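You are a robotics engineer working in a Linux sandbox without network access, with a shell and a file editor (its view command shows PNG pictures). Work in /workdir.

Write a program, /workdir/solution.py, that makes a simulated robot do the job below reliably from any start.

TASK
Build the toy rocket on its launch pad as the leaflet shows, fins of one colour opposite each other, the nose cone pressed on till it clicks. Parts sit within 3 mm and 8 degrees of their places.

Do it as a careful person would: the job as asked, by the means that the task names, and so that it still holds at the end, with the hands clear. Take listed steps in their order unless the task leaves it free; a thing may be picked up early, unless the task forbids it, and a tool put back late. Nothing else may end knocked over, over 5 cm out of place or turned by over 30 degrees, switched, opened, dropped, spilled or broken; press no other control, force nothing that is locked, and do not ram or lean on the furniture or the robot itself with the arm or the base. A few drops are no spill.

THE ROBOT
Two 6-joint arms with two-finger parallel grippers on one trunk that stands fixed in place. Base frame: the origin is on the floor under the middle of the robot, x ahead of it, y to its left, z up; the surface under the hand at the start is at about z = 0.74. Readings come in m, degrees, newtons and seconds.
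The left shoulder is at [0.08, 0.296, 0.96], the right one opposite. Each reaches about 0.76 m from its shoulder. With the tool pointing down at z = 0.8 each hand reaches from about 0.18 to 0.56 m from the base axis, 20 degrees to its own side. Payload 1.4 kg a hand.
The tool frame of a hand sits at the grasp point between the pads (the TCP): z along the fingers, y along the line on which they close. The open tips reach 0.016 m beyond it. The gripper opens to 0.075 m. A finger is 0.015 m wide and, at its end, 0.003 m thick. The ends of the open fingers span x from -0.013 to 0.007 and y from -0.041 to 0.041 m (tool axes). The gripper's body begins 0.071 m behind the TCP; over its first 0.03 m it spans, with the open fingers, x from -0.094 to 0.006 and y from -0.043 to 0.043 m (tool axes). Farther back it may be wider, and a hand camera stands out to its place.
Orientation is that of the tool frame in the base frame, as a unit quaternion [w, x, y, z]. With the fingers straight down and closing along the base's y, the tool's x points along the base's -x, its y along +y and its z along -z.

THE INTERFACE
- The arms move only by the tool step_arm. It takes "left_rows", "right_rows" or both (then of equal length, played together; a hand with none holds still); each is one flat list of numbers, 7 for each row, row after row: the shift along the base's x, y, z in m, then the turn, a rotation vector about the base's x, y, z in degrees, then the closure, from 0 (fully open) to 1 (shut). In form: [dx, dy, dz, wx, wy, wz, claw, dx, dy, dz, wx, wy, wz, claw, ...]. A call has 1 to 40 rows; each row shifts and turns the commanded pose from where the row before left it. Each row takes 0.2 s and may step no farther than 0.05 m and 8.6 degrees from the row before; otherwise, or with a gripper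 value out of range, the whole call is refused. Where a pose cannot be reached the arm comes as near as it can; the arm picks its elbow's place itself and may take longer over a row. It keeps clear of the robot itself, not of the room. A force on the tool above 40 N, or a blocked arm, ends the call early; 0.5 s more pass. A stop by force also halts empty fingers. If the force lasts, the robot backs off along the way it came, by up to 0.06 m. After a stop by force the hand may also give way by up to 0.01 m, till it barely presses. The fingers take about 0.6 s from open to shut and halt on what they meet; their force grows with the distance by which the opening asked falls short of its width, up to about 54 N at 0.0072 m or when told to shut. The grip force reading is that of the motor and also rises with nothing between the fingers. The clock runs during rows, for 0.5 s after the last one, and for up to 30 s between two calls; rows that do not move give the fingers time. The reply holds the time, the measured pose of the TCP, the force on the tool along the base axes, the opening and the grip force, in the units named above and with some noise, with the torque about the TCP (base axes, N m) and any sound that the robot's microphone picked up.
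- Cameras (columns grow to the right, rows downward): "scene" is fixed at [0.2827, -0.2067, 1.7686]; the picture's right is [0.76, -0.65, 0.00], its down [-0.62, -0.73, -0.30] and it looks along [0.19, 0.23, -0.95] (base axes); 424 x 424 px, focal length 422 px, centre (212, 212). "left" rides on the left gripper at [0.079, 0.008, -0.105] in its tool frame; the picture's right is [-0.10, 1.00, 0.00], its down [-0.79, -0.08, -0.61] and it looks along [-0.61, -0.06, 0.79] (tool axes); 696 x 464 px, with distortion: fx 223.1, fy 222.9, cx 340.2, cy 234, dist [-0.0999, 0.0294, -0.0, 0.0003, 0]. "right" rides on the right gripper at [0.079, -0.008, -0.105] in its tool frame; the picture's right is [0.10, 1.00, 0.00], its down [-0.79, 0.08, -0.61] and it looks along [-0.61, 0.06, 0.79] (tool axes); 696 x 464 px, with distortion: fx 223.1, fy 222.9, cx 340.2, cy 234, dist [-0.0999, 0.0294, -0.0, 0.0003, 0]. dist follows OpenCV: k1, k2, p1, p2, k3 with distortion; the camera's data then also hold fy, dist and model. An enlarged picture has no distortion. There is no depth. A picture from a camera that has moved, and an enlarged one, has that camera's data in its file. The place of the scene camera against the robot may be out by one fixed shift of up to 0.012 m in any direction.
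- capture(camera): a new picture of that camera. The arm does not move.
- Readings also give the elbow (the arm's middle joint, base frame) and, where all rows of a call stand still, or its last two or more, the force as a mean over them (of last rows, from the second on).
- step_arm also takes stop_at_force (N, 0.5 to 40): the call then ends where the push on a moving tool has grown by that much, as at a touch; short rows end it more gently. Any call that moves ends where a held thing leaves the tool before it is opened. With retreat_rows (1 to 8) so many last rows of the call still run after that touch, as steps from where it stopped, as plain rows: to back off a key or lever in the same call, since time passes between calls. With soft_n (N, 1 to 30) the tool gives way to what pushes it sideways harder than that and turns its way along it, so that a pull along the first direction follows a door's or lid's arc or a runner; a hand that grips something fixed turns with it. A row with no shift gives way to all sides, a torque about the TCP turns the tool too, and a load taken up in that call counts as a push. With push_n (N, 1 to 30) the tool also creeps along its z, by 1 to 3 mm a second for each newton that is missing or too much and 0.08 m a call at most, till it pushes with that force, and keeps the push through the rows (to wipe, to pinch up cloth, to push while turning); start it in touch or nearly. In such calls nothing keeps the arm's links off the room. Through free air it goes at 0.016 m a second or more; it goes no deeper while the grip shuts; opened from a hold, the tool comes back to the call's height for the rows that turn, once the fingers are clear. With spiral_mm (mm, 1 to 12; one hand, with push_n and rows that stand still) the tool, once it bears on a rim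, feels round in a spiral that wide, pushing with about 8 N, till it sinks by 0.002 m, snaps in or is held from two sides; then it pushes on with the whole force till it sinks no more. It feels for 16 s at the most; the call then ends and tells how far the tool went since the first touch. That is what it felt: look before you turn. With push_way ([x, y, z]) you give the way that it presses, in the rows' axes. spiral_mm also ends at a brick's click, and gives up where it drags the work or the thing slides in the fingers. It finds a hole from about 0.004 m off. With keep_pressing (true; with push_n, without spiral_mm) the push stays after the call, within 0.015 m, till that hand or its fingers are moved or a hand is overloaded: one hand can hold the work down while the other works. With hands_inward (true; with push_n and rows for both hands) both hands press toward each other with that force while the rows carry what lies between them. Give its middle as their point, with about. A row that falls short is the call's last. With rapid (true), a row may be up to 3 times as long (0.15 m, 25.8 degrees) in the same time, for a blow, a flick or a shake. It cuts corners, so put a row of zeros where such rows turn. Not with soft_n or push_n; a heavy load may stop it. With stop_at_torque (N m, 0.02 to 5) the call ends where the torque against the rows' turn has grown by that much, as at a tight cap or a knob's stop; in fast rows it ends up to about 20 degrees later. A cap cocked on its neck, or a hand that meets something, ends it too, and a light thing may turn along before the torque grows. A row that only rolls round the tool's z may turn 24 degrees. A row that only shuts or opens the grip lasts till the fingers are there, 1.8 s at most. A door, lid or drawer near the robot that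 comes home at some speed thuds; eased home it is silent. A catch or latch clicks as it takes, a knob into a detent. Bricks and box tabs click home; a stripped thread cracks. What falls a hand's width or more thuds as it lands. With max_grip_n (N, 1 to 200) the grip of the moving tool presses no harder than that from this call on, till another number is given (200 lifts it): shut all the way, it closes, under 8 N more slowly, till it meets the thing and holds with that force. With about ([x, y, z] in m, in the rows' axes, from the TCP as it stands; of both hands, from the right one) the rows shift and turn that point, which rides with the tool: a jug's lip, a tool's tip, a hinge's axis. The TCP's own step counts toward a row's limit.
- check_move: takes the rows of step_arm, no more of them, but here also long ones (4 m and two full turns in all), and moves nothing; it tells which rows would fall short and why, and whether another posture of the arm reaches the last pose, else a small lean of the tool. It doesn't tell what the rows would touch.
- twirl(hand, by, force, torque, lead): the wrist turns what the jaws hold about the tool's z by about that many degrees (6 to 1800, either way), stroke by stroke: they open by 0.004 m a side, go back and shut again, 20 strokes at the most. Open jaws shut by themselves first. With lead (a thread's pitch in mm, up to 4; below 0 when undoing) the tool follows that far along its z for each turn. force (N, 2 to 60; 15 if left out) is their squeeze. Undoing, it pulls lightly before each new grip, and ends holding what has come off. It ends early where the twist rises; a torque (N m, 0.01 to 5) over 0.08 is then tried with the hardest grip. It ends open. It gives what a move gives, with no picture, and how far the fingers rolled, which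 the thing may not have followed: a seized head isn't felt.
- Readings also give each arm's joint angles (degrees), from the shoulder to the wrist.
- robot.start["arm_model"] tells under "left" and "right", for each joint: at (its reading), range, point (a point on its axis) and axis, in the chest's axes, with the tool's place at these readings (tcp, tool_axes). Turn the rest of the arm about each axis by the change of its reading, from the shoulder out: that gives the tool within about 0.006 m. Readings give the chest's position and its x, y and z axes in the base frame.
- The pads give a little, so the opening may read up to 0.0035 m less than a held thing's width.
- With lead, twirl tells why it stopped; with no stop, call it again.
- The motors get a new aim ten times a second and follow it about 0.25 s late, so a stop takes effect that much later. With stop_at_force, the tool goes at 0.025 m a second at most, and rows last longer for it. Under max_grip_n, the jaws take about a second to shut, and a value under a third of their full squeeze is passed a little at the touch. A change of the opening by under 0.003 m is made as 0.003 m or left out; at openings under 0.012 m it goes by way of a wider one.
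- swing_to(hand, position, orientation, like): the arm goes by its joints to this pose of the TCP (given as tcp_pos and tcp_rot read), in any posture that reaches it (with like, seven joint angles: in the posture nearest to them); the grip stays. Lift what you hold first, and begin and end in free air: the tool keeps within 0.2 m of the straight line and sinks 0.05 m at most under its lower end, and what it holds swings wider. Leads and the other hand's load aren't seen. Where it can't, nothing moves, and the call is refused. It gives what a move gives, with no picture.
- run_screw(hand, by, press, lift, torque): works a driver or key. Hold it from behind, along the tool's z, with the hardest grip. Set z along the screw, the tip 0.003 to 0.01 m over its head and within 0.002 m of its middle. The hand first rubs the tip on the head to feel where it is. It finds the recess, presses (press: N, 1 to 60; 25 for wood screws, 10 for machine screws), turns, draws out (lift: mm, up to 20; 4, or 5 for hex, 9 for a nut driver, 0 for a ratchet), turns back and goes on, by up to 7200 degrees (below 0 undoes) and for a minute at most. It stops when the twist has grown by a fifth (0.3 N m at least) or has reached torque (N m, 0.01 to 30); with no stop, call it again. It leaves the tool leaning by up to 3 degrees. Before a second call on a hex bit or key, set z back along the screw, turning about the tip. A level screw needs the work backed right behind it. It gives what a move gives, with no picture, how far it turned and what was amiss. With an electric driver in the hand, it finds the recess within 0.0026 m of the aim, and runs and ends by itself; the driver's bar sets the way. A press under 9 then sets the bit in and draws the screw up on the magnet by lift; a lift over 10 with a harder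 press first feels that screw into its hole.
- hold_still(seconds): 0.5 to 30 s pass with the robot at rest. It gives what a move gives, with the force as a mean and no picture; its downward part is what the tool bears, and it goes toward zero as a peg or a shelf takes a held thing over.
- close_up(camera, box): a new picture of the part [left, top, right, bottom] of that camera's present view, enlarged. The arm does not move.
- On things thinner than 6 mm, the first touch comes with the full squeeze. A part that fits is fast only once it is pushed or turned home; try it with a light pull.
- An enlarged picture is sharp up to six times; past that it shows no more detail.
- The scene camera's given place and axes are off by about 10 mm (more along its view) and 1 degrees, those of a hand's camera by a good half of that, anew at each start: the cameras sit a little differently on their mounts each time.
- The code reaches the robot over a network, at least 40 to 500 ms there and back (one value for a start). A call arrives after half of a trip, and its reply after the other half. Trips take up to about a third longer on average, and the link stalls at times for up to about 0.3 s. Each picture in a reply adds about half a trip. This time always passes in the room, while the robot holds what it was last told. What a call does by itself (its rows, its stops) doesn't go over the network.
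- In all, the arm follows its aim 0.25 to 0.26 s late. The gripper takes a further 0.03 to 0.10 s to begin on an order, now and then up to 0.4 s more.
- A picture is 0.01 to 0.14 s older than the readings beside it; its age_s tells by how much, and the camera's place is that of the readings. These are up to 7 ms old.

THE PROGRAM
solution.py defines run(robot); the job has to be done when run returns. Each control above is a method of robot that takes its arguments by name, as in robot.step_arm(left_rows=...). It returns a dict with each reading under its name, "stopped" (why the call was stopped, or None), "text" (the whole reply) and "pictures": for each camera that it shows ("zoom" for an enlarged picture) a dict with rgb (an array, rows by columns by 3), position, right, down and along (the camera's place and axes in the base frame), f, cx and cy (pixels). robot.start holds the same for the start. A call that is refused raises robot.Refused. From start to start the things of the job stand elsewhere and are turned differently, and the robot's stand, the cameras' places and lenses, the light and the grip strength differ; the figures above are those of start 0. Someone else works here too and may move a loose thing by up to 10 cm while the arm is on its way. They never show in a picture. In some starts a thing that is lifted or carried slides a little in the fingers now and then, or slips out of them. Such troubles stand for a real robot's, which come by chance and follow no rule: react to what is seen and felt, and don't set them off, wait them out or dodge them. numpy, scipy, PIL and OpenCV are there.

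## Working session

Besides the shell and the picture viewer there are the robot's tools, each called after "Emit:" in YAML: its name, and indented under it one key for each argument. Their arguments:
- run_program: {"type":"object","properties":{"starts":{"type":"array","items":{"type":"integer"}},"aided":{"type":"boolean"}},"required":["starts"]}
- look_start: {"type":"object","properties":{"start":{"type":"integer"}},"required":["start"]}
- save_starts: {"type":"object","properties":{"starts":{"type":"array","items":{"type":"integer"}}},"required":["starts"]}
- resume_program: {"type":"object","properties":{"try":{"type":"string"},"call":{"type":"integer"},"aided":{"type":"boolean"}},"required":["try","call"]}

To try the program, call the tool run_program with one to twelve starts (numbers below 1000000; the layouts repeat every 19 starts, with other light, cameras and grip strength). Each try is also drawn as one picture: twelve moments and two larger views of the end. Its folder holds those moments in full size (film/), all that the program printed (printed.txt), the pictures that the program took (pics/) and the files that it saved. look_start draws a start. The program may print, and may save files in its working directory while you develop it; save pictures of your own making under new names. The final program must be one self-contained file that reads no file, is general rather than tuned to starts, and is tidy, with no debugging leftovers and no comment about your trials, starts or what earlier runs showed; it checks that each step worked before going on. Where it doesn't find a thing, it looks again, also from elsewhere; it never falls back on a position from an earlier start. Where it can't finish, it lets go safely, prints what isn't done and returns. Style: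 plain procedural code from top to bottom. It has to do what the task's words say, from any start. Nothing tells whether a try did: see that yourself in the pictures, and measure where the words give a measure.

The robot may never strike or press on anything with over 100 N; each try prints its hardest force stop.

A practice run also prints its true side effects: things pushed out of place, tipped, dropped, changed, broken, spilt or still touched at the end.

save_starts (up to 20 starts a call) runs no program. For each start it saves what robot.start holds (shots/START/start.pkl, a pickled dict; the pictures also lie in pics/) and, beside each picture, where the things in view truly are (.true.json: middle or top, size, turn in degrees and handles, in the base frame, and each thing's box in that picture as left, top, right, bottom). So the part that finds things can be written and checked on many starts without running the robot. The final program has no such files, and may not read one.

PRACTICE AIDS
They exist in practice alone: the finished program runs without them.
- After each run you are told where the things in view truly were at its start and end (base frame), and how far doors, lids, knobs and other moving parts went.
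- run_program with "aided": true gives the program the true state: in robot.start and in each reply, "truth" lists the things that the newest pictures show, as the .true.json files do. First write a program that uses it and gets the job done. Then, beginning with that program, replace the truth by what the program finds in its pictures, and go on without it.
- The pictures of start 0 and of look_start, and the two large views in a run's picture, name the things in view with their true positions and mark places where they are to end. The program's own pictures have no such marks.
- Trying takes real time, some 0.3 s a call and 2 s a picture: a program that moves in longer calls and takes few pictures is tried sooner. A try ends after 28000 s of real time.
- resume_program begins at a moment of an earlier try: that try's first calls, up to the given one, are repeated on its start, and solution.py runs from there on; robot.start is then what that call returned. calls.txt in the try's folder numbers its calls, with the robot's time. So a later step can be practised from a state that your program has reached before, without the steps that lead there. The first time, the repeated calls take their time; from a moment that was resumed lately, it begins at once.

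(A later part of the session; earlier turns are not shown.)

```bash
cd /workdir/dev && wc -l p*.py dbg.py && cat p0_base.py p2_arm.py
```

```text
  100 p0_base.py
  339 p1_vision.py
  194 p2_arm.py
  131 p3_room.py
  286 p4_look.py
  108 p5_survey.py
  217 p6_grip.py
  128 p7_fit.py
  325 p8_job.py
   12 plot.py
   72 dbg.py
 1912 total
from functools import lru_cache

import cv2
import numpy as np
from scipy.spatial import ConvexHull
from scipy.spatial.distance import cdist
from scipy.spatial.transform import Rotation

MM = 0.001
DEG = np.pi / 180
UP = np.array([0.0, 0.0, 1.0])
BOARD = 0.748  # about the height of the project board; the calibration refines it
GOOD = 0.5  # the share of a shape's edges that a picture must show


# ---------------------------------------------------------------- poses

def unit(v):
    v = np.asarray(v, float)
    return v / np.maximum(np.linalg.norm(v, axis=-1, keepdims=True), 1e-12)


def size(v):
    return float(np.linalg.norm(v))


def turn(vector):
    """Rotation matrix of a rotation vector."""
    return cv2.Rodrigues(np.array(vector, float))[0]


def turn_vector(R):
    return Rotation.from_matrix(R).as_rotvec()


def rx(degrees):
    return turn([degrees * DEG, 0, 0])


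def ry(degrees):
    return turn([0, degrees * DEG, 0])


def rz(degrees):
    return turn([0, 0, degrees * DEG])


def turn_onto(a, b):
    """The shortest rotation that takes direction a to direction b."""
    a, b = unit(a), unit(b)
    axis = np.cross(a, b)
    return turn(unit(axis) * np.arctan2(size(axis), a @ b))


def squared_up(M):
    u, _, v = np.linalg.svd(M)
    return u @ v


def pose(R=np.eye(3), p=(0, 0, 0)):
    T = np.eye(4)
    T[:3, :3], T[:3, 3] = R, p
    return T


def inv(T):
    return pose(T[:3, :3].T, -T[:3, :3].T @ T[:3, 3])


def apply(T, points):
    return np.asarray(points, float) @ T[:3, :3].T + T[:3, 3]


def shifted(T, shift):
    return pose(T[:3, :3], T[:3, 3] + shift)


def turned(T, R, centre):
    return pose(R, centre - R @ centre) @ T


def gap(T, goal):
    """Shift and rotation vector that take pose T to the goal."""
    return np.r_[goal[:3, 3] - T[:3, 3], turn_vector(goal[:3, :3] @ T[:3, :3].T)]


def heading(v):
    return np.arctan2(v[1], v[0]) / DEG


def tilt(T):
    return np.arccos(np.clip(T[2, 2], -1, 1)) / DEG


def wrapped(angle, period=360):
    return (angle + period / 2) % period - period / 2


def ramp(x, lo, hi):
    return np.clip((x - lo) / (hi - lo), 0, 1)
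from p1_vision import *


# ---------------------------------------------------------------- the arms

JOINTS = [0, 1, 3, 4, 5, 6]
STIFFNESS = np.array([80, 80, 80, 10, 10, 10.0])  # N m per radian
SLACK = np.array([0.45, 1.05, 1.0, 1.0, 0.65, 0.6]) * DEG  # how far friction makes a joint trail its aim
BACKLASH = np.array([0.12, 0.04, 0.03, 0.04, 0.07, 0.03]) * DEG  # how far its reading runs ahead of it


class Trouble(Exception):
    """A step did not work."""


def hand_turn(yaw, lean):
    """The tool pointing down, then leaning its tips towards the heading yaw."""
    return rz(yaw) @ ry(-lean) @ np.diag([-1.0, 1.0, -1.0])


def read_pose(reply, side):
    w, x, y, z = reply[side + "_tcp_rot"]
    return pose(Rotation.from_quat([x, y, z, w]).as_matrix(), reply[side + "_tcp_pos"])


def camera_pose(picture):
    return pose(squared_up(np.c_[picture["right"], picture["down"], picture["along"]]), picture["position"])


def new_arm(robot, side):
    start = robot.start
    chest = pose(squared_up(np.array(start["chest axes"]).T), start["chest position"])
    model = start["arm_model"][side]
    at, limits, points, axes = (np.array([model[key][j] for j in JOINTS], float) for key in ("at", "range", "point", "axis"))
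    told_mount = inv(read_pose(start, side)) @ camera_pose(start["pictures"][side])
    arm = dict(robot=robot, side=side, at=at * DEG, limits=limits * DEG, points=apply(chest, points),
               axes=unit(axes @ chest[:3, :3].T), tool=chest @ pose(squared_up(np.array(model["tool_axes"]).T), model["tcp"]),
               lens=start["pictures"][side], told_mount=told_mount, mount=told_mount, mount_score=0.4, errors=np.zeros(12),
               claw=0.0, holds=None, lift=0.0, slack=np.array([-SLACK, SLACK]))
    arm["q"] = arm["aim"] = read_joints(arm, start)
    take_reading(arm, start)
    return arm


def chain(arm, q):
    """The tool's pose at these joint angles, its rates of motion, and the joints' places."""
    T, points, axes = np.eye(4), np.zeros((6, 3)), np.zeros((6, 3))
    for j, (point, axis) in enumerate(zip(arm["points"], arm["axes"])):
        points[j], axes[j] = T[:3, :3] @ point + T[:3, 3], T[:3, :3] @ axis
        R = turn(axis * (q[j] - arm["at"][j]))
        T = T @ pose(R, point - R @ point)
    T = T @ arm["tool"]
    return T, np.vstack([np.cross(axes, T[:3, 3] - points).T, axes.T]), points


def solve_chain(arm, goal, q):
    """Joint angles near q that reach the goal, or None."""
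    weight = np.array([1, 1, 1, 0.2, 0.2, 0.2])
    for _ in range(25):
        T, J, _ = chain(arm, q)
        miss, J = gap(T, goal) * weight, J * weight[:, None]
        if size(miss) < 2e-6:
            return q
        step = np.linalg.solve(J.T @ J + 1e-5 * np.eye(6), J.T @ miss)
        q = q + step * min(1, 0.5 / np.abs(step).max())
    return None


def tool_pose(arm, q=None):
    """Where the tool truly is at these joint readings."""
    return chain(arm, (arm["q"] if q is None else q) + arm["errors"][:6])[0]


def joints_for(arm, goal, near=None):
    """The joint readings that truly put the tool at the goal, or None."""
    q = solve_chain(arm, goal, (arm["q"] if near is None else near) + arm["errors"][:6])
    return None if q is None else q - arm["errors"][:6]


def read_joints(arm, reply):
    """The joint readings, made finer with the tool's pose."""
    q = np.array(reply[arm["side"] + "_joint angles"])[JOINTS] * DEG
    T, J, _ = chain(arm, q)
    weight = np.repeat([1 / 5e-5, 1 / 7e-4], 3)
    J, miss = J * weight[:, None], gap(T, read_pose(reply, arm["side"])) * weight
    return q + np.linalg.solve(J.T @ J + np.eye(6) / 6e-4 ** 2, J.T @ miss)


def past_backlash(arm, read):
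    """Where the joints are, given what their motors read."""
    lead = arm["aim"] - read - arm["slack"].mean(0)
    return np.where(np.abs(lead) > SLACK / 2, read - np.sign(lead) * BACKLASH, np.clip(arm["q"], read - BACKLASH, read + BACKLASH))


def take_reading(arm, reply):
    arm["q"] = past_backlash(arm, read_joints(arm, reply))
    arm["width"], arm["reply"] = reply[arm["side"] + "_gripper_width"], reply


def play(arm, aims, **options):
    """Commands these joint angles, one row each."""
    rows, last = [], chain(arm, arm["aim"])[0]
    for aim in aims:
        T = chain(arm, aim)[0]
        step = gap(last, T) / [1, 1, 1, DEG, DEG, DEG]
        count = int(max(size(step[:3]) / 0.049, size(step[3:]) / 8.5)) + 1
        rows += [[*(step / count), arm["claw"]]] * count
        last = T
    arm["aim"] = aims[-1]
    for first in range(0, len(rows), 40):
        flat = [float(x) for row in rows[first:first + 40] for x in row]
        reply = arm["robot"].step_arm(**{arm["side"] + "_rows": flat}, **options)
        take_reading(arm, reply)
        if reply["stopped"]:
            arm["aim"] = read_joints(arm, reply)
            raise Trouble("the %s arm was %s" % (arm["side"], reply["stopped"]))


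def pushing(arm, q, force, point=None):
    """How far the joints have to be aimed ahead to press with this force at the point."""
    T, J, _ = chain(arm, q + arm["errors"][:6])
    lever = np.zeros(3) if point is None else point - T[:3, 3]
    return J.T @ np.r_[force, np.cross(lever, force)] / STIFFNESS


def follow(arm, path, rest=1, free=True):
    """Takes the joints along the path. Each is aimed ahead by the slack that its friction needs;
    where the way is free, what is left over at the end teaches the slack."""
    aims, last, lead, run = [], arm["q"], arm["slack"].mean(0), np.zeros(6)
    for q in path:
        step = np.where(np.abs(q - last) > 0.06 * DEG, q - last, 0)
        lead = np.select([step > 0, step < 0], arm["slack"][::-1], lead)
        run = np.where(run * step < 0, 0, run) + step
        last = last + step
        aims.append(last + lead + pushing(arm, last, UP * arm["lift"]))
    play(arm, aims + aims[-1:] * rest)
    if free:
        taught = np.array([run < -0.8 * DEG, run > 0.8 * DEG])
        arm["slack"] += 0.3 * taught * np.clip(last - arm["q"], -1.5 * DEG, 1.5 * DEG)


def eased(count):
    return (1 - np.cos(np.arange(1, count + 1) / count * np.pi)) / 2


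def joint_line(start, end, pace=4):
    return [start + s * (end - start) for s in eased(int(np.abs(end - start).max() / DEG / pace) + 3)]


def tool_line(arm, start, goal, pace=0.012):
    """Joint angles that take the tool straight from those at the start to the goal, or None."""
    T, path = tool_pose(arm, start), [start]
    way = gap(T, goal)
    for s in eased(int(max(size(way[:3]), 0.2 * size(way[3:])) / pace) + 3):
        path.append(joints_for(arm, pose(turn(s * way[3:]) @ T[:3, :3], T[:3, 3] + s * way[:3]), path[-1]))
        if path[-1] is None:
            return None
    return path[1:]


def glide(arm, goal, pace=0.012, free=True):
    path = tool_line(arm, arm["q"], goal, pace)
    if path is None:
        raise Trouble("a place is out of the %s arm's reach" % arm["side"])
    follow(arm, path, free=free)


def settle(arm, goal, within=0.0012, tries=5):
    """Glides to the goal and corrects what the friction leaves."""
    glide(arm, goal)
    for _ in range(tries):
        if size(gap(tool_pose(arm), goal)[:3]) < within:
            break
        q = joints_for(arm, goal)
        follow(arm, [np.where(np.abs(q - arm["q"]) > 0.15 * DEG, q, arm["q"])], free=False)


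def set_jaws(arm, opening, force=30):
    arm["claw"] = float(np.clip(1 - opening / 0.075, 0, 1))
    play(arm, [arm["aim"]] * (7 if opening == 0 else 3), max_grip_n=force)


def relax(arm):
    """Takes all strain off the joints."""
    play(arm, [arm["q"] + arm["slack"].mean(0) + pushing(arm, arm["q"], UP * arm["lift"])])


def regain_aim(arm):
    """After a stop or a push the commanded pose is unknown. This sets it anew, where the tool is."""
    T, like = chain(arm, arm["q"])[0], np.insert(arm["q"], 2, 0) / DEG
    quaternion = np.roll(Rotation.from_matrix(T[:3, :3]).as_quat(), 1)
    arm["aim"] = arm["q"]
    take_reading(arm, arm["robot"].swing_to(hand=arm["side"], position=T[:3, 3].tolist(),
                                            orientation=quaternion.tolist(), like=like.tolist()))
```

```bash
cd /workdir/dev && cat p3_room.py p4_look.py
```

```text
from p2_arm import *


# ---------------------------------------------------------------- keeping clear

def hand_balls(opening):
    """Balls (x, y, z, radius) in the tool's axes that cover the hand."""
    levels = np.array([(16, -6, 3), (1, -19, 5.5), (-12, -27, 8), (-35, -42, 18), (-50, -90, 32), (-72, -92, 34)], float)
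    balls = [(79, 0, -105, 26), (40, 0, -125, 16), (-44, 0, -110, 42), (-44, 0, -150, 40), (-85, 0, -190, 36)]
    balls += [(x, y, -88, 16) for x in (-80, -44, -8) for y in (-45, 0, 45)]
    for z in (16, 9, 1, -6, -12, -20, -28, -35, -43, -50, -61, -72):
        back, thick = (np.interp(-z, -levels[:, 0], levels[:, k]) for k in (1, 2))
        balls += [(x, s * (opening / MM / 2 + t), z, 0) for s in (-1, 1) for t in (0, thick)
                  for x in np.linspace(5.5, back, 2 + int(-back / 15))]
    return np.array(balls) * MM


def arm_balls(arm, q, opening):
    T, _, joints = chain(arm, q + arm["errors"][:6])
    hand = hand_balls(opening)
    links = [joints[j] + s * (joints[j + 1] - joints[j]) for j in (2, 3) for s in (0.25, 0.5, 0.75, 1)]
    return np.vstack([np.c_[apply(T, hand[:, :3]), hand[:, 3]], np.c_[links, np.full(8, 0.045)]])


def distance_to(thing, balls):
    """About how far the nearest of the balls is from the thing."""
    shape, points = thing["shape"], apply(inv(thing["T"]), balls[:, :3])
    rough = np.linalg.norm(points - shape["middle"], axis=1) - shape["reach"] - balls[:, 3]
    near = rough < 0.04
    if not near.any():
        return rough.min()
    return min(((points[near] @ planes[:, :3].T + planes[:, 3]).max(1) - balls[near, 3]).min() for planes in shape["solids"])


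def holding(room, name):
    """The arm that holds the named thing, if any."""
    return next((arm for arm in room["arms"] if arm["holds"] == name), None)


def loose_things(room, but=()):
    return [thing for name, thing in room["things"].items() if thing["T"] is not None and name not in but and not holding(room, name)]


def rocket_parts(room):
    """The pad and all that is mounted on it."""
    return ["pad"] + [name for name, thing in room["things"].items() if thing["on"] and thing["on"][0] != "holder"]


def other_arm(room, arm):
    return next(other for other in room["arms"] if other is not arm)


def clearance(room, arm, q, opening=None, load=None, but=(), floor=None, alone=False):
    """The least room round the arm, and round its load (shape, pose in the tool), at these joint angles.
    Room over the floor counts double, as its height is well known."""
    balls = arm_balls(arm, q, arm["width"] if opening is None else opening)
    least = 2 * (np.min(balls[:, 2] - balls[:, 3]) - (room["floor"] if floor is None else floor))
    if load is not None:
        skin = apply(tool_pose(arm, q) @ load[1], load[0]["skin"])
        balls = np.vstack([balls, np.c_[skin, np.zeros(len(skin))]])
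    x, _, z, r = balls.T
    deck = np.maximum(x - 0.15, z - 0.9) - r
    leaflet = room["far"] + 0.25 * (z - room["floor"]) - x - r
    if not alone:
        other = other_arm(room, arm)
        theirs = arm_balls(other, other["q"], other["width"])[::-1]
        theirs = theirs[(theirs[:, 3] > 0) | (np.arange(len(theirs)) % 4 == 0)]
        least = min(least, np.min(cdist(balls[:, :3], theirs[:, :3]) - r[:, None] - theirs[:, 3]) - 0.012)
    return min(least, deck.min(), leaflet.min(), *(distance_to(thing, balls) for thing in loose_things(room, but)))


def posture(arm, goal):
    """The joint readings for this tool pose in the arm's usual posture, or None."""
    way = goal[:3, 3] - arm["points"][0]
    if size(apply(goal, [-0.044, 0, -0.19]) - arm["points"][1]) > 0.62:
        return None
    guess = np.array([heading(way) * arm["axes"][0, 2], 20, 90, 45, 90, 0]) * DEG
    ahead = chain(arm, guess)[0]
    twist = (turn_onto(ahead[:3, 2], goal[:3, 2]) @ ahead[:3, :3]).T @ goal[:3, :3]
    guess[5] = heading(twist[:, 0]) * DEG * np.sign(chain(arm, guess)[1][3:, 5] @ ahead[:3, 2])
    q = joints_for(arm, goal, guess)
    return q if q is not None and joint_room(arm, q) > 3 else None


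def joint_room(arm, q):
    """Degrees to the nearest joint limit or to the stretched elbow."""
    joints = chain(arm, q)[2]
    bend = np.arccos(unit(joints[2] - joints[1]) @ unit(joints[3] - joints[2])) / DEG
    return min(np.min(q - arm["limits"][:, 0]) / DEG, np.min(arm["limits"][:, 1] - q) / DEG, bend - 25)


def load_of(room, arm):
    return (room["things"][arm["holds"]]["shape"], arm["grip"]) if arm["holds"] else None


def travel(room, arm, goal):
    """Goes to the goal by the joints, over whatever stands in the way."""
    end = posture(arm, goal)
    if end is None:
        raise Trouble("a place is out of the %s arm's reach" % arm["side"])
    load, here, routes = load_of(room, arm), tool_pose(arm), []
    enough = min(0.02, 0.8 * min(clearance(room, arm, q, load=load) for q in (arm["q"], end)))
    for height in (0, 0.88, 0.92, 0.96, 1.0, None):
        if height is None:
            stops = [posture(arm, T) for T in (shifted(here, [0, 0, 0.04]), home_pose(arm), shifted(goal, [0, 0, 0.04]))]
        else:
            stops = [posture(arm, shifted(T, UP * (height - T[2, 3]))) for T in (here, goal) if T[2, 3] < height - 0.01]
        stops = [arm["q"]] + [q for q in stops if q is not None] + [end]
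        path = [q for a, b in zip(stops, stops[1:]) for q in joint_line(a, b)]
        routes.append((min(clearance(room, arm, q, load=load) for q in path), path))
        if routes[-1][0] >= enough:
            break
    note("travel", arm["side"], goal[:3, 3], "routes", np.array([r[0] for r in routes]) * 1e3, enough * 1e3)  # DEV
    follow(arm, max(routes, key=lambda route: route[0])[1])


def side_of(arm):
    return np.sign(arm["points"][0, 1])


def home_pose(arm):
    return pose(hand_turn(0, 25), [0.29, 0.36 * side_of(arm), 1.02])


def go_home(room, arm):
    if size(gap(tool_pose(arm), home_pose(arm))[:3]) > 0.03:
        travel(room, arm, home_pose(arm))


def bearing(arm, point):
    return heading(point - arm["points"][0])
from p3_room import *


# ---------------------------------------------------------------- pictures and calibration

def camera_of(arm, q):
    return tool_pose(arm, q) @ pose(turn(arm["errors"][9:]), arm["errors"][6:9]) @ arm["mount"]


def photograph(arm, point=None, extent=0.14):
    """An enlarged picture of so many metres round the point; without a point, the whole view."""
    lens = arm["lens"]
    full = np.array(lens["rgb"].shape[1::-1])
    middle, half = full / 2, full / 2
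    if point is not None:
        p = apply(inv(camera_of(arm, arm["q"])), point)
        xy = p[:2] / max(p[2], 0.02)
        bulge = np.polyval([lens["dist"][1], lens["dist"][0], 1], min(xy @ xy, 3))
        half = half / np.clip(full[1] * size(p) / extent / lens["f"], 1, 6)
        middle = np.clip([lens["cx"], lens["cy"]] + lens["f"] * xy * bulge, half, full - half)
    box = [int(round(x)) for x in (*(middle - half), *(middle + half))]
    picture = arm["robot"].close_up(camera=arm["side"], box=box)["pictures"]["zoom"]
    arm["q"] = past_backlash(arm, solve_chain(arm, camera_pose(picture) @ inv(arm["told_mount"]), arm["q"]))
    return dict(rgb=cv2.GaussianBlur(picture["rgb"].astype(np.float32), (0, 0), 0.8), maps={}, f=picture["f"],
                c=np.array([picture["cx"], picture["cy"]]) - 0.5, arm=arm, q=arm["q"], T=camera_of(arm, arm["q"]))


def find_fingers(arm):
    """Learns from the fingers in its picture how the camera sits on the hand."""
    view = photograph(arm, apply(tool_pose(arm), [0.005, 0, 0.008]), 0.095)
    view["rgb"] *= 40 / max(np.percentile(view["rgb"].max(2), 10), 5)
    view["T"] = arm["told_mount"]
    way = view["T"][:3, 2]
    guesses = [pose(p=way * depth) for depth in np.linspace(-0.021, 0.021, 11)]
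    T, score = locate(view, fingers_shape(arm["width"]), guesses, 0.0119, (0.004, 0.15))
    note("fingers", arm["side"], score, T[:3, 3] * 1e3, turn_vector(T[:3, :3]) / DEG)  # DEV
    if score > arm["mount_score"]:
        arm["mount"], arm["mount_score"] = inv(T) @ arm["told_mount"], score


def sighting_terms(room, shape, sighting):
    """Where one sighting puts the thing, how that changes with the calibration, and how sure it is."""
    arm, q, seen = sighting
    camera = camera_of(arm, q)
    T = camera @ seen
    centre = apply(T, shape["middle"])
    tool, J, _ = chain(arm, q + arm["errors"][:6])
    R, zero = tool[:3, :3], np.zeros((3, 3))
    J = np.hstack([J, np.block([[R, zero], [zero, R]])])
    J[:3] += np.cross(J[3:].T, centre - tool[:3, 3]).T
    rates = np.zeros((6, 25))
    first = 12 * (arm is room["arms"][1])
    rates[:, first:first + 12] = J
    way = centre - camera[:3, 3]
    place = 0.0007 ** 2 * np.eye(3) + 0.01 ** 2 * np.outer(way, way)
    slant = (shape["wobble"] * DEG) ** 2 * (np.eye(3) + 1e6 * shape["round"] * np.outer(T[:3, 2], T[:3, 2]))
    return T, rates, np.linalg.inv(np.block([[place, zero], [zero, slant]]))


def carry_along(room):
    """Parts that are mounted go where the part under them goes."""
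    for thing in room["things"].values():
        if thing["on"] and not thing["sightings"]:
            thing["T"] = room["things"][thing["on"][0]]["T"] @ thing["on"][1]


def calibrate(room):
    """Sets the errors of both arms' joints and cameras, and the board's height, so that all
    sightings of one thing agree and standing things stand level on the board."""
    arms = room["arms"]
    spread = np.array(([2.5 * DEG] * 6 + [0.0005] * 3 + [0.6 * DEG] * 3) * 2 + [0.008])
    for _ in range(4):
        x = np.r_[arms[0]["errors"], arms[1]["errors"], room["floor"] - BOARD]
        H, pull = np.diag(spread ** -2), -x / spread ** 2
        for shape, raised, sightings in room["series"]:
            terms = [sighting_terms(room, shape, s) for s in sightings]
            last = terms[-1][0]
            if tilt(last) < 12 and shape["stands"]:
                level = pose(turn_onto(last[:3, 2], UP) @ last[:3, :3], [*last[:2, 3], room["floor"] + raised])
                rates = np.zeros((6, 25))
                rates[2, 24] = 1
                terms.append((level, rates, np.diag([0, 0, 0.0005 ** -2, (0.15 * DEG) ** -2, (0.15 * DEG) ** -2, 0])))
            offsets = np.array([np.r_[apply(T, shape["middle"]), np.cross(last[:3, 2], T[:3, 2]) if shape["round"]
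                                      else gap(last, T)[3:]] for T, _, _ in terms])
            rates, trust = (np.array([term[k] for term in terms]) for k in (1, 2))
            offsets -= offsets[len(sightings) - 1]
            sure = trust
            for _ in range(3):
                mean = np.linalg.solve(sure.sum(0), np.einsum("nij,nj->i", sure, offsets))
                miss = np.einsum("ni,nij,nj->n", offsets - mean, trust, offsets - mean)
                sure = trust / (1 + miss / room["leeway"])[:, None, None]
            rates = rates - np.linalg.solve(sure.sum(0), (sure @ rates).sum(0))
            H += np.einsum("nia,nij,njb->ab", rates, sure, rates, optimize=True)
            pull -= np.einsum("nia,nij,nj->a", rates, sure, offsets - mean)
        x += np.linalg.solve(H, pull)
        arms[0]["errors"], arms[1]["errors"], room["floor"] = x[:12], x[12:24], BOARD + x[24]
    for thing in room["things"].values():
        if thing["sightings"]:
            arm, q, seen = thing["sightings"][-1]
            thing["T"] = camera_of(arm, q) @ seen
    carry_along(room)


def nearest_alike(shape, T, other):
    """Of the poses that look like T, the one that is turned most like the other."""
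    angle = heading(T[:3, :3].T @ turn_onto(other[:3, 2], T[:3, 2]) @ other[:3, 0])
    return T @ pose(rz(angle - (wrapped(angle, 360 / shape["folds"]) if shape["folds"] else 0)))


def riders_of(room, thing):
    """All that is mounted on the thing, or on its riders."""
    first = [other for other in room["things"].values() if other["on"] and room["things"][other["on"][0]] is thing]
    return first + [rider for other in first for rider in riders_of(room, other)]


def record(room, thing, view, T):
    """Takes note that the view shows the thing at this pose."""
    shape = thing["shape"]
    if thing["T"] is not None:
        T = nearest_alike(shape, T, thing["T"])
        way = gap(thing["T"], T)
        if size(way[:3]) > room["stray"] or (not shape["round"] and size(way[3:]) > 15 * DEG):
            note("moved", way[:3] * 1e3, way[3:] / DEG)  # DEV
            thing["sightings"] = []
    if not thing["sightings"]:
        room["series"].append((shape, thing["raised"], thing["sightings"]))
    thing["sightings"].append((view["arm"], view["q"], inv(view["T"]) @ T))
    for rider in riders_of(room, thing):
        rider["sightings"] = []
    calibrate(room)
    view["T"] = camera_of(view["arm"], view["q"])


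def hiders_of(room, name):
    """The shapes that may hide parts of the named thing."""
    thing = room["things"][name]
    hiders = [(fingers_shape(round(arm["width"], 3)), tool_pose(arm)) for arm in room["arms"]]
    if thing["T"] is not None:
        hiders += [(other["shape"], other["T"]) for other in room["things"].values()
                   if other is not thing and other["T"] is not None and size(other["T"][:3, 3] - thing["T"][:3, 3]) < 0.13]
    return hiders


def middle_of(thing):
    return apply(thing["T"], thing["shape"]["middle"])


def is_fin(thing):
    return thing["shape"]["folds"] == 1


def foot_of(shape, T):
    return apply(T, shape["skin"])[:, 2].min()


def sight(room, view, name, guess, limit=0.012):
    """Where the view shows the named thing, near the guess, and how well."""
    shape, hiders, fits = room["things"][name]["shape"], hiders_of(room, name), []
    for angle in (0, 45, 15, -15, 30, -30) if shape["folds"] == 4 else (0,):
        T, _ = locate(view, shape, [guess @ pose(rz(angle))], limit, (limit, 3), hiders)
        fits.append(refit(view, shape, T, (limit, 3), hiders))
        if fits[-1][1] > 0.8:
            break
    T, score = max(fits, key=lambda f: f[1])
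    T = nearest_alike(shape, T, guess)
    shown(view, shape, T, score, hiders)  # DEV
    note("  sight", name, view["arm"]["side"], np.array([f[1] for f in fits]), gap(guess, T) / [MM, MM, MM, DEG, DEG, DEG])  # DEV
    return T, score


def spot(room, arm, name, limit=0.012, beside=None):
    """Looks for the thing where it is thought to be, from where the arm is. Gives the view,
    which also takes in the thing beside it."""
    thing, other = room["things"][name], room["things"][beside or name]
    extent = min(0.15, 2.2 * (thing["shape"]["reach"] + limit)) + 0.8 * size(middle_of(other) - middle_of(thing))
    view = photograph(arm, (middle_of(thing) + middle_of(other)) / 2, extent)
    T, score = sight(room, view, name, thing["T"], limit)
    if score < GOOD:
        raise Trouble("the %s is not where it was" % name)
    record(room, thing, view, T)
    return view


def stands_proud(room, view, name):
    """How far the view shows a mounted part above its place; infinite if it doesn't show it there."""
    thing, hiders = room["things"][name], hiders_of(room, name)
    T, score = max((refit(view, thing["shape"], thing["T"] @ pose(p=height * UP), (0.0005, 0.7), hiders, (5, 4, 3))
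                    for height in np.arange(0, 0.025, 0.0015)), key=lambda f: f[1])
    shown(view, thing["shape"], T, score, hiders)  # DEV
    note("  proud", name, score, gap(thing["T"], T) / [MM, MM, MM, DEG, DEG, DEG])  # DEV
    return (inv(thing["T"]) @ T)[2, 3] if score > 0.42 else np.inf


def resting_poses(room, shape, view, uv):
    """The ways in which the shape may rest with its coloured mark at this pixel."""
    for slant, yaws in shape["rests"]:
        for yaw in yaws:
            T = pose(rz(yaw) @ slant)
            mark = apply(T, shape["mark"])
            yield shifted(T, on_level(view, uv, room["floor"] + mark[2] - foot_of(shape, T)) - mark)


def blobs(room, view, paint):
    """The middle pixels of the patches of this paint that may be parts on the table, nearest first."""
    mask = cv2.dilate((paint_share(view["rgb"], paint) > 0.5).astype(np.uint8), np.ones((5, 5)))
    _, _, boxes, middles = cv2.connectedComponentsWithStats(mask)
    patches = []
    for box, uv in zip(boxes[1:], middles[1:]):
        point = on_level(view, uv, room["floor"] + 0.025)
        width = max(box[2:4] - 4) * apply(inv(view["T"]), point)[2] / view["f"]
        if 0.018 < width < 0.22 and box[4] > 60 and 0.17 < point[0] < 0.72 and abs(point[1]) < 0.65:
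            patches.append((point[0], uv))
    return [uv for _, uv in sorted(patches, key=lambda patch: patch[0])]


def on_level(view, uv, height):
    eye, way = view["T"][:3, 3], ray(view, uv)
    return eye + way * (height - eye[2]) / min(way[2], -1e-3)


def covers(view, thing, uv):
    outline_ = cv2.convexHull(project(view, apply(thing["T"], thing["shape"]["skin"])).astype(np.float32))
    return cv2.pointPolygonTest(outline_, (float(uv[0]), float(uv[1])), True) > -4


def laden(room, thing):
    """The thing's shape, with its edges hidden where its riders are."""
    solids = [planes @ inv(rider["T"]) @ thing["T"] for rider in riders_of(room, thing) for planes in rider["shape"]["solids"]]
    return dict(thing["shape"], solids=thing["shape"]["solids"] + solids)


def search(room, arm, names):
    """Looks over the arm's whole view for the named things. Gives those that it has found."""
    wide, things, found = photograph(arm), room["things"], []
    room["wide"].append(wide)
    fingers = [(fingers_shape(round(a["width"], 3)), tool_pose(a)) for a in room["arms"]]
    for paint in dict.fromkeys(things[name]["shape"]["sign"] for name in names):
        patches, zooms = blobs(room, wide, paint), 0
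        while patches and zooms < 4:
            wanted = [name for name in names if name not in found and things[name]["shape"]["sign"] == paint]
            if not wanted:
                break
            wide["T"] = camera_of(arm, wide["q"])
            known = {name: thing for name, thing in things.items() if thing["T"] is not None}
            uv = patches.pop(np.argmin([sum(covers(wide, thing, uv) * (-3 if name in wanted else 1)
                                            for name, thing in known.items()) for uv in patches]))
            if any(covers(wide, known[name], uv) for name in found):
                continue
            point = on_level(wide, uv, room["floor"] + 0.025)
            view, fits = photograph(arm, point, 0.035 + 2.2 * max(things[name]["shape"]["reach"] for name in wanted)), []
            zooms += 1
            for name in wanted:
                shape = laden(room, things[name])
                guesses = list(resting_poses(room, shape, view, project(view, point)))
                T, _ = locate(view, shape, guesses + [things[name]["T"]] * (name in known), 0.04, (0.03, 5), fingers, keep=4)
                T, score = refit(view, shape, T, (0.03, 5), fingers, (7, 5, 4, 3))
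                shown(view, shape, T, score)  # DEV
                note("search", name, arm["side"], point, score, T[:3, 3], tilt(T), foot_of(shape, T))  # DEV
                twin = any(other != name and thing["shape"]["paint"] == shape["paint"] and is_fin(thing)
                           and size(middle_of(thing) - apply(T, shape["middle"])) < 0.02 for other, thing in known.items())
                if score > 0.55 and abs(foot_of(shape, T) - room["floor"]) < room["stray"] + 0.01 and not twin:
                    fits.append((score, name, T))
            if fits:
                _, name, T = max(fits, key=lambda f: f[0])
                record(room, things[name], view, T)
                found.append(name)
    return found


def viewing_pose(arm, point, yaw, lean, distance, above=22):
    """The tool's pose from which its camera sees the point, so many degrees above the picture's middle."""
    R = hand_turn(yaw, lean)
    way = R @ arm["mount"][:3, :3] @ rx(above) @ UP
    return pose(R, point - distance * way - R @ arm["mount"][:3, 3])


def look_from(room, arm, point, yaw, lean, distance):
    """Takes the camera to look at the point, from as near to this heading, lean and distance as it can."""
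    options = [(abs(dy) / 15 + abs(dl) / 10 + dd / 0.03, viewing_pose(arm, point, yaw + dy, lean + dl, distance + dd))
               for dy in (0, -12, 12, -25, 25, -45, 45) for dl in (0, -8, 8, -16, 16, -28) for dd in (0, 0.02, 0.04, 0.07, 0.11)]
    for cost, T in sorted(options, key=lambda option: option[0]):
        q = posture(arm, T)
        if q is not None and clearance(room, arm, q, load=load_of(room, arm)) > 0.02:
            note("look from", arm["side"], cost)  # DEV
            return travel(room, arm, T)
    raise Trouble("no place to look from")
```

```bash
cd /workdir/dev && cat p5_survey.py p6_grip.py
```

```text
from p4_look import *


# ---------------------------------------------------------------- finding the parts

FINS = ["first yellow fin", "second yellow fin", "first blue fin", "second blue fin"]


def new_thing(shape, T=None):
    """on: the part that it is mounted on and its pose there; raised: its height over the board."""
    return dict(shape=shape, T=T, sightings=[], on=None, raised=0.0)


def new_room(robot):
    shapes = dict(hub=hub_shape(), holder=holder_shape(), pad=pad_shape(), tube=tube_shape(), cone=cone_shape())
    shapes.update({name: fin_shape(name.split()[1]) for name in FINS})
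    return dict(arms=[new_arm(robot, "left"), new_arm(robot, "right")], floor=BOARD, far=0.62, series=[], wide=[],
                stray=0.07, leeway=400, things={name: new_thing(shape) for name, shape in shapes.items()})


def lookouts(arm):
    """Poses from which the hand's camera looks over the table."""
    s = side_of(arm)
    places = [(0.27, 0.17, 1.03, -25, 20), (0.27, 0.36, 1.02, 5, 26), (0.33, 0.16, 0.98, -75, 14), (0.36, 0.12, 1.0, -5, 30),
              (0.24, 0.22, 0.96, -30, 0), (0.4, 0.3, 1.02, -60, 35), (0.3, 0.42, 1.0, 40, 20)]
    return [pose(hand_turn(s * yaw, lean), [x, s * y, z]) for x, y, z, yaw, lean in places]


def look_round(room, names, again=((), ())):
    """Searches for the named things from one lookout after another. From its first three,
    each arm also looks at those listed for it, even when they have been found."""
    missing = list(names)
    for numbers in ((0, 1, 2), (3, 4, 5, 6)):
        for arm, own in zip(room["arms"], again):
            for number in numbers:
                wanted = list(dict.fromkeys(missing + list(own) * (number < 3)))
                if wanted:
                    travel(room, arm, lookouts(arm)[number])
                    if arm["mount_score"] < 0.65 and not arm["holds"]:
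                        find_fingers(arm)
                    found = search(room, arm, wanted)
                    missing = [name for name in missing if name not in found]
            go_home(room, arm)
    if missing:
        raise Trouble("can't find the " + " or the ".join(missing))


def survey(room):
    """Finds all parts that are not in the hands. The first time, it also calibrates the arms by them."""
    things = room["things"]
    for arm in sorted(room["arms"], key=lambda arm: -side_of(arm) * tool_pose(arm)[1, 3]):
        go_home(room, arm)
    for thing in things.values():
        thing["sightings"] = []
    names = [name for name, thing in things.items() if not (thing["on"] or is_fin(thing) or holding(room, name))]
    if "board" in room:
        look_round(room, names)
    else:
        look_round(room, names, (names, ["hub", "holder", "pad"]))
        room["stray"], room["leeway"] = 0.02, 20
        calibrate(room)
        room["board"] = board_outline(room)
        note("board", room["board"].min(0), room["board"].max(0))  # DEV
    room["wide"] = []
    room["far"] = 0.02 + max(room["board"][:, 0].max(), *(apply(t["T"], t["shape"]["skin"])[:, 0].max() for t in loose_things(room)))
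    versus(room)  # DEV


def board_outline(room):
    """The corners of the green board."""
    grid = np.stack(np.meshgrid(np.arange(0.1, 0.75, 0.004), np.arange(-0.6, 0.6, 0.004), [room["floor"]]), -1)[:, :, 0]
    votes = 0
    for view in room["wide"]:
        view["T"] = camera_of(view["arm"], view["q"])
        uv = project(view, grid).astype(np.float32)
        votes = votes + cv2.remap(paint_share(view["rgb"], "green").astype(np.float32), uv[..., 0], uv[..., 1], cv2.INTER_LINEAR)
    green = cv2.morphologyEx((votes > 1.2).astype(np.uint8), cv2.MORPH_OPEN, np.ones((5, 5)))
    _, labels, boxes, _ = cv2.connectedComponentsWithStats(green)
    points = grid[labels == 1 + boxes[1:, 4].argmax()][:, :2]
    return cv2.boxPoints(cv2.minAreaRect(points.astype(np.float32)))


def find_fins(room):
    """Looks which fin stands how in each place of the holder, and searches the table for the rest."""
    arm, things, holder = room["arms"][1], room["things"], room["things"]["holder"]
    names = [name for name in FINS if name not in rocket_parts(room) and not holding(room, name)]
    for name in names:
        things[name].update(on=None, T=None, sightings=[])
    places = [[pose(rz(yaw), [0, y * MM, 4 * MM]) @ pose(p=[-24 * MM, 0, 0]) for yaw in (0, 180)] for y in (54, 18, -18, -54)]
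    places.sort(key=lambda place: -(holder["T"] @ place[0])[1, 3])
    for aside in (45, -40):
        if names:
            go_home(room, room["arms"][0])
            look_from(room, arm, middle_of(holder) + 0.015 * UP, aside, 10, 0.22)
            view = spot(room, arm, "holder", 0.02)
        for place in [place for place in places if not any(rider["on"][1] is way for rider in riders_of(room, holder) for way in place)]:
            hiders = [(holder["shape"], holder["T"])] + [(things[FINS[0]]["shape"], holder["T"] @ other[1]) for other in places if other is not place]
            fits = [(locate(view, things[name]["shape"], [holder["T"] @ way], 0.006, (0.002, 2), hiders)[1], name, way)
                    for name in names for way in place]
            score, name, way = max(fits, key=lambda f: f[0], default=(0, None, None))
            note("fin", name, np.array([f[0] for f in fits]))  # DEV
            if score > 0.45:
                things[name]["on"] = ("holder", way)
                names.remove(name)
        carry_along(room)
    if names:
        go_home(room, arm)
        look_round(room, names)
from p5_survey import *


# ---------------------------------------------------------------- taking and putting down

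def backed(T, distance):
    """The tool's pose drawn back from T, half way between straight up and along its fingers."""
    return shifted(T, distance * unit(UP - T[:3, 2]))


def upright(point, yaw=0):
    return pose(rz(yaw), point)


def strain(room, arm, goal, opening, but, floor=None):
    """How unfit a pose is: infinite if out of reach, and growing as the room round the arm gets tight."""
    q = posture(arm, goal)
    if q is None:
        return np.inf
    free = clearance(room, arm, q, opening, None, but, floor, alone=True)
    return 2 * ramp(joint_room(arm, q), 15, 3) + max(0, 0.02 - free) / 0.005 + 20 * (free < 0.004)


def best_target(room, arm, name, grip, opening, targets, bound=np.inf):
    """Of the targets (cost, pose of the thing), the one that suits this grip best, with its cost."""
    best = (bound, None)
    for cost, target in sorted(targets(arm, grip), key=lambda t: t[0]):
        for goal in (target @ grip, shifted(target @ grip, 0.025 * UP), backed(target @ grip, 0.04)):
            if cost < best[0]:
                cost += strain(room, arm, goal, opening, [name, *rocket_parts(room)]) / 2
        best = min(best, (cost, target), key=lambda b: b[0])
    return best


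def plan_grip(room, name, grips, opening, targets=None):
    """Of the grips (cost, arm, tool in the thing's axes), the best one for both taking the thing and
    bringing it to one of its targets."""
    thing, best = room["things"][name], (np.inf, None, None)
    floor = min(room["floor"], foot_of(thing["shape"], thing["T"]))
    for cost, arm, grip in sorted(grips, key=lambda g: g[0]):
        for back in (0, 0.025, 0.06):
            if cost < best[0]:
                cost += strain(room, arm, backed(thing["T"] @ grip, back), opening, [name], floor) / (1 + (back > 0))
        if targets and cost < best[0]:
            extra, target = best_target(room, arm, name, grip, opening, targets, best[0] - cost)
            cost += np.inf if target is None else extra
        best = min(best, (cost, arm, grip), key=lambda b: b[0])
    note("plan", name, best[0], *([best[1]["side"], (thing["T"] @ best[2])[:3, 2]] if best[1] else []))  # DEV
    return best


def top_grips(room, name, height, leans):
    """Grips across a round, standing thing from above."""
    T = room["things"][name]["T"]
    level = turn_onto(T[:3, 2], UP) @ T[:3, :3]
    return [(abs(aside) / 30 + abs(lean - leans[0]) / 20, arm,
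             pose(level.T @ hand_turn(bearing(arm, T[:3, 3]) + aside, lean), [0, 0, height]))
            for arm in room["arms"] for aside in (0, -20, 20, -40, 40, -65, 65, -90, 90) for lean in leans]


def side_grips(room, name, height):
    """Grips across a round thing that lies on its side."""
    T = room["things"][name]["T"]
    return [(abs(lean) / 60, arm, inv(T) @ pose(hand_turn(heading(T[:3, 2]) + flip, lean), apply(T, height * UP) + 0.004 * UP))
            for arm in room["arms"] for flip in (0, 180) for lean in (-30, -22, -12, 0, 12, 25, 35, 45)]


def spun_targets(T, step=15, centre=None):
    """Targets for a thing that may end at this pose, or turned by so many steps about the vertical.
    The best are those where the hand faces away from its shoulder and doesn't lean far."""
    centre = T[:3, 3] if centre is None else centre
    options = [turned(T, rz(yaw), centre) for yaw in range(0, 360, step)]
    return lambda arm, grip: [(abs(wrapped(heading((option @ grip)[:3, 1]) - 90 - bearing(arm, centre))) / 40
                               + max(0, 115 - tilt(option @ grip)) / 10, option) for option in options]


def back_off(arm, distance):
    """Draws the hand back, and towards the shoulder if it must."""
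    here = tool_pose(arm)
    for drift in (0, 0.3, 0.7):
        goal = shifted(backed(here, distance), drift * distance * unit(arm["points"][1] - here[:3, 3]))
        if tool_line(arm, arm["q"], goal):
            return glide(arm, goal, free=False)


def close_on(room, arm, name, grip, width, opening, force=30):
    """Brings the open fingers round the thing and shuts them. It should be of this width there."""
    thing = room["things"][name]
    go_home(room, other_arm(room, arm))
    set_jaws(arm, opening)
    travel(room, arm, backed(thing["T"] @ grip, 0.06))
    for back in (0.022, 0):
        before = thing["T"]
        if thing["on"] and is_fin(thing):
            proud = stands_proud(room, spot(room, arm, thing["on"][0], beside=name), name)
            if proud == np.inf:
                raise Trouble("the %s is not where it was" % name)
            thing["T"] = thing["T"] @ pose(p=proud * UP * (proud > 0.002))
        else:
            spot(room, arm, name)
        thing["T"] = nearest_alike(thing["shape"], thing["T"], before)
        settle(arm, backed(thing["T"] @ grip, back), 0.002 if back else 0.0012)
    note("at grip", name, gap(tool_pose(arm), thing["T"] @ grip)[:3] * 1e3)  # DEV
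    relax(arm)
    set_jaws(arm, 0, force)
    note("width", arm["width"] * 1e3, arm["reply"][arm["side"] + "_finger_force"])  # DEV
    if not -0.0036 < arm["width"] - width < 0.002:
        set_jaws(arm, opening)
        back_off(arm, 0.05)
        raise Trouble("the fingers have missed the %s" % name)
    arm["holds"], arm["grip"], thing["sightings"] = name, inv(tool_pose(arm)) @ thing["T"], []


def held_pose(arm):
    return tool_pose(arm) @ arm["grip"]


def carry_to(arm, T):
    return T @ inv(arm["grip"])


def centred(arm, shape, T):
    """The pose nearest to T at which the thing is midway between the fingers and square to them."""
    across, middle = tool_pose(arm)[:3, 1], apply(T, shape["middle"])
    axis = T[:3, 1 if shape["folds"] == 1 else 2]
    along = across * (axis @ across)
    T = turned(T, turn_onto(axis, along if shape["folds"] == 1 else axis - along), middle)
    return shifted(T, across * ((tool_pose(arm)[:3, 3] - middle) @ across))


def see_held(room, arm):
    """Looks how the held thing sits in the fingers. It may have slid or swung between them."""
    thing, tool, fits = room["things"][arm["holds"]], tool_pose(arm), []
    thing["T"] = centred(arm, thing["shape"], held_pose(arm))
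    view = photograph(arm, middle_of(thing), 2.2 * (thing["shape"]["reach"] + 0.01))
    for angle in (0, 12, -12, 25, -25, 45, -45):
        guess = turned(thing["T"], turn(tool[:3, 1] * angle * DEG), tool[:3, 3])
        fits.append(sight(room, view, arm["holds"], guess, 0.011 if angle == 0 else 0.018))
        if fits[-1][1] > 0.65:
            break
    T, score = max(fits, key=lambda f: f[1])
    if score < 0.45:
        raise Trouble("the %s can't be seen in the fingers" % arm["holds"])
    thing["T"], arm["grip"] = T, inv(tool) @ T


def take(room, name, grips, width, opening, targets=None, force=30, weight=0.0):
    """Picks the thing up with the best of the grips. Gives the arm."""
    cost, arm, grip = plan_grip(room, name, grips, opening, targets)
    if arm is None:
        raise Trouble("no hand can take the %s" % name)
    close_on(room, arm, name, grip, width, opening, force)
    room["things"][name].update(on=None, raised=0.0)
    arm["lift"] = weight
    glide(arm, shifted(tool_pose(arm), 0.035 * UP), 0.007, free=False)
    see_held(room, arm)
    return arm


def target_for(room, arm, targets):
    target = best_target(room, arm, arm["holds"], inv(arm["grip"]), arm["width"] + 0.02, targets)[1]
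    if target is None:
        raise Trouble("the %s can't be brought to its place" % arm["holds"])
    return target


def let_go(room, arm, opening, retreat=0.04):
    thing = room["things"][arm["holds"]]
    arm["lift"] = 0.0
    relax(arm)
    thing["T"], arm["holds"] = held_pose(arm), None
    if thing["on"]:
        base, place = thing["on"]
        thing["on"] = base, upright(place[:3, 3], heading((inv(room["things"][base]["T"]) @ thing["T"])[:3, 0]))
    carry_along(room)
    set_jaws(arm, opening)
    back_off(arm, retreat)


def put_down(room, arm, targets):
    """Sets the held thing on the board at the best of the targets."""
    name, target = arm["holds"], target_for(room, arm, targets)
    travel(room, arm, carry_to(arm, shifted(target, 0.025 * UP)))
    see_held(room, arm)
    settle(arm, carry_to(arm, shifted(target, 0.008 * UP)), 0.003)
    glide(arm, carry_to(arm, shifted(target, -0.004 * UP)), 0.005, free=False)
    note("put down", gap(held_pose(arm), target) / [MM, MM, MM, DEG, DEG, DEG])  # DEV
    let_go(room, arm, min(0.075, arm["width"] + 0.03), 0.05)
    spot(room, arm, name)


def free_place(room, name, radius, near, wish=0.05):
    """A place on the board for the named thing, near the given one and clear of the others."""
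    best, others = (np.inf,), loose_things(room, [name])
    for x in np.arange(0.28, 0.5, 0.01):
        for y in np.arange(-0.2, 0.3, 0.01):
            cost = size((np.array([x, y]) - near) * [1 + (x > 0.42), 1])
            if cost < best[0]:
                ball = np.array([[x, y, room["floor"] + z, radius] for z in (0.002, 0.02, 0.04)])
                gaps = np.array([distance_to(thing, ball) for thing in others])
                inside = cv2.pointPolygonTest(room["board"], (x, y), True) - radius
                cost += 1.5 * np.sum((wish - gaps).clip(0)) + 10 * np.sum((0.015 - gaps).clip(0)) + 5 * max(0, 0.003 - inside)
                best = min(best, (cost, x, y))
    note("free place", name, np.array(best))  # DEV
    return np.array([best[1], best[2], room["floor"]])


def resting_targets(room, name, site, slants, cost_of=lambda arm, T: 0):
    """Targets for a thing that is to rest at the site at one of these slants, the fingers to its sides."""
    shape = room["things"][name]["shape"]

    def targets(arm, grip):
        spin = (heading(grip[:3, 1]) + 90) * shape["round"]
        poses = [pose(slant @ rz(flip - spin)) for slant in slants for flip in ((0, 180) if slant[2, 2] < 0.9 else (0,))]
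        poses = [shifted(T, site - [*apply(T, shape["middle"])[:2], foot_of(shape, T)]) for T in poses]
        return [(cost + cost_of(arm, option), option) for T in poses for cost, option in spun_targets(T, centre=site)(arm, grip)]
    return targets
```

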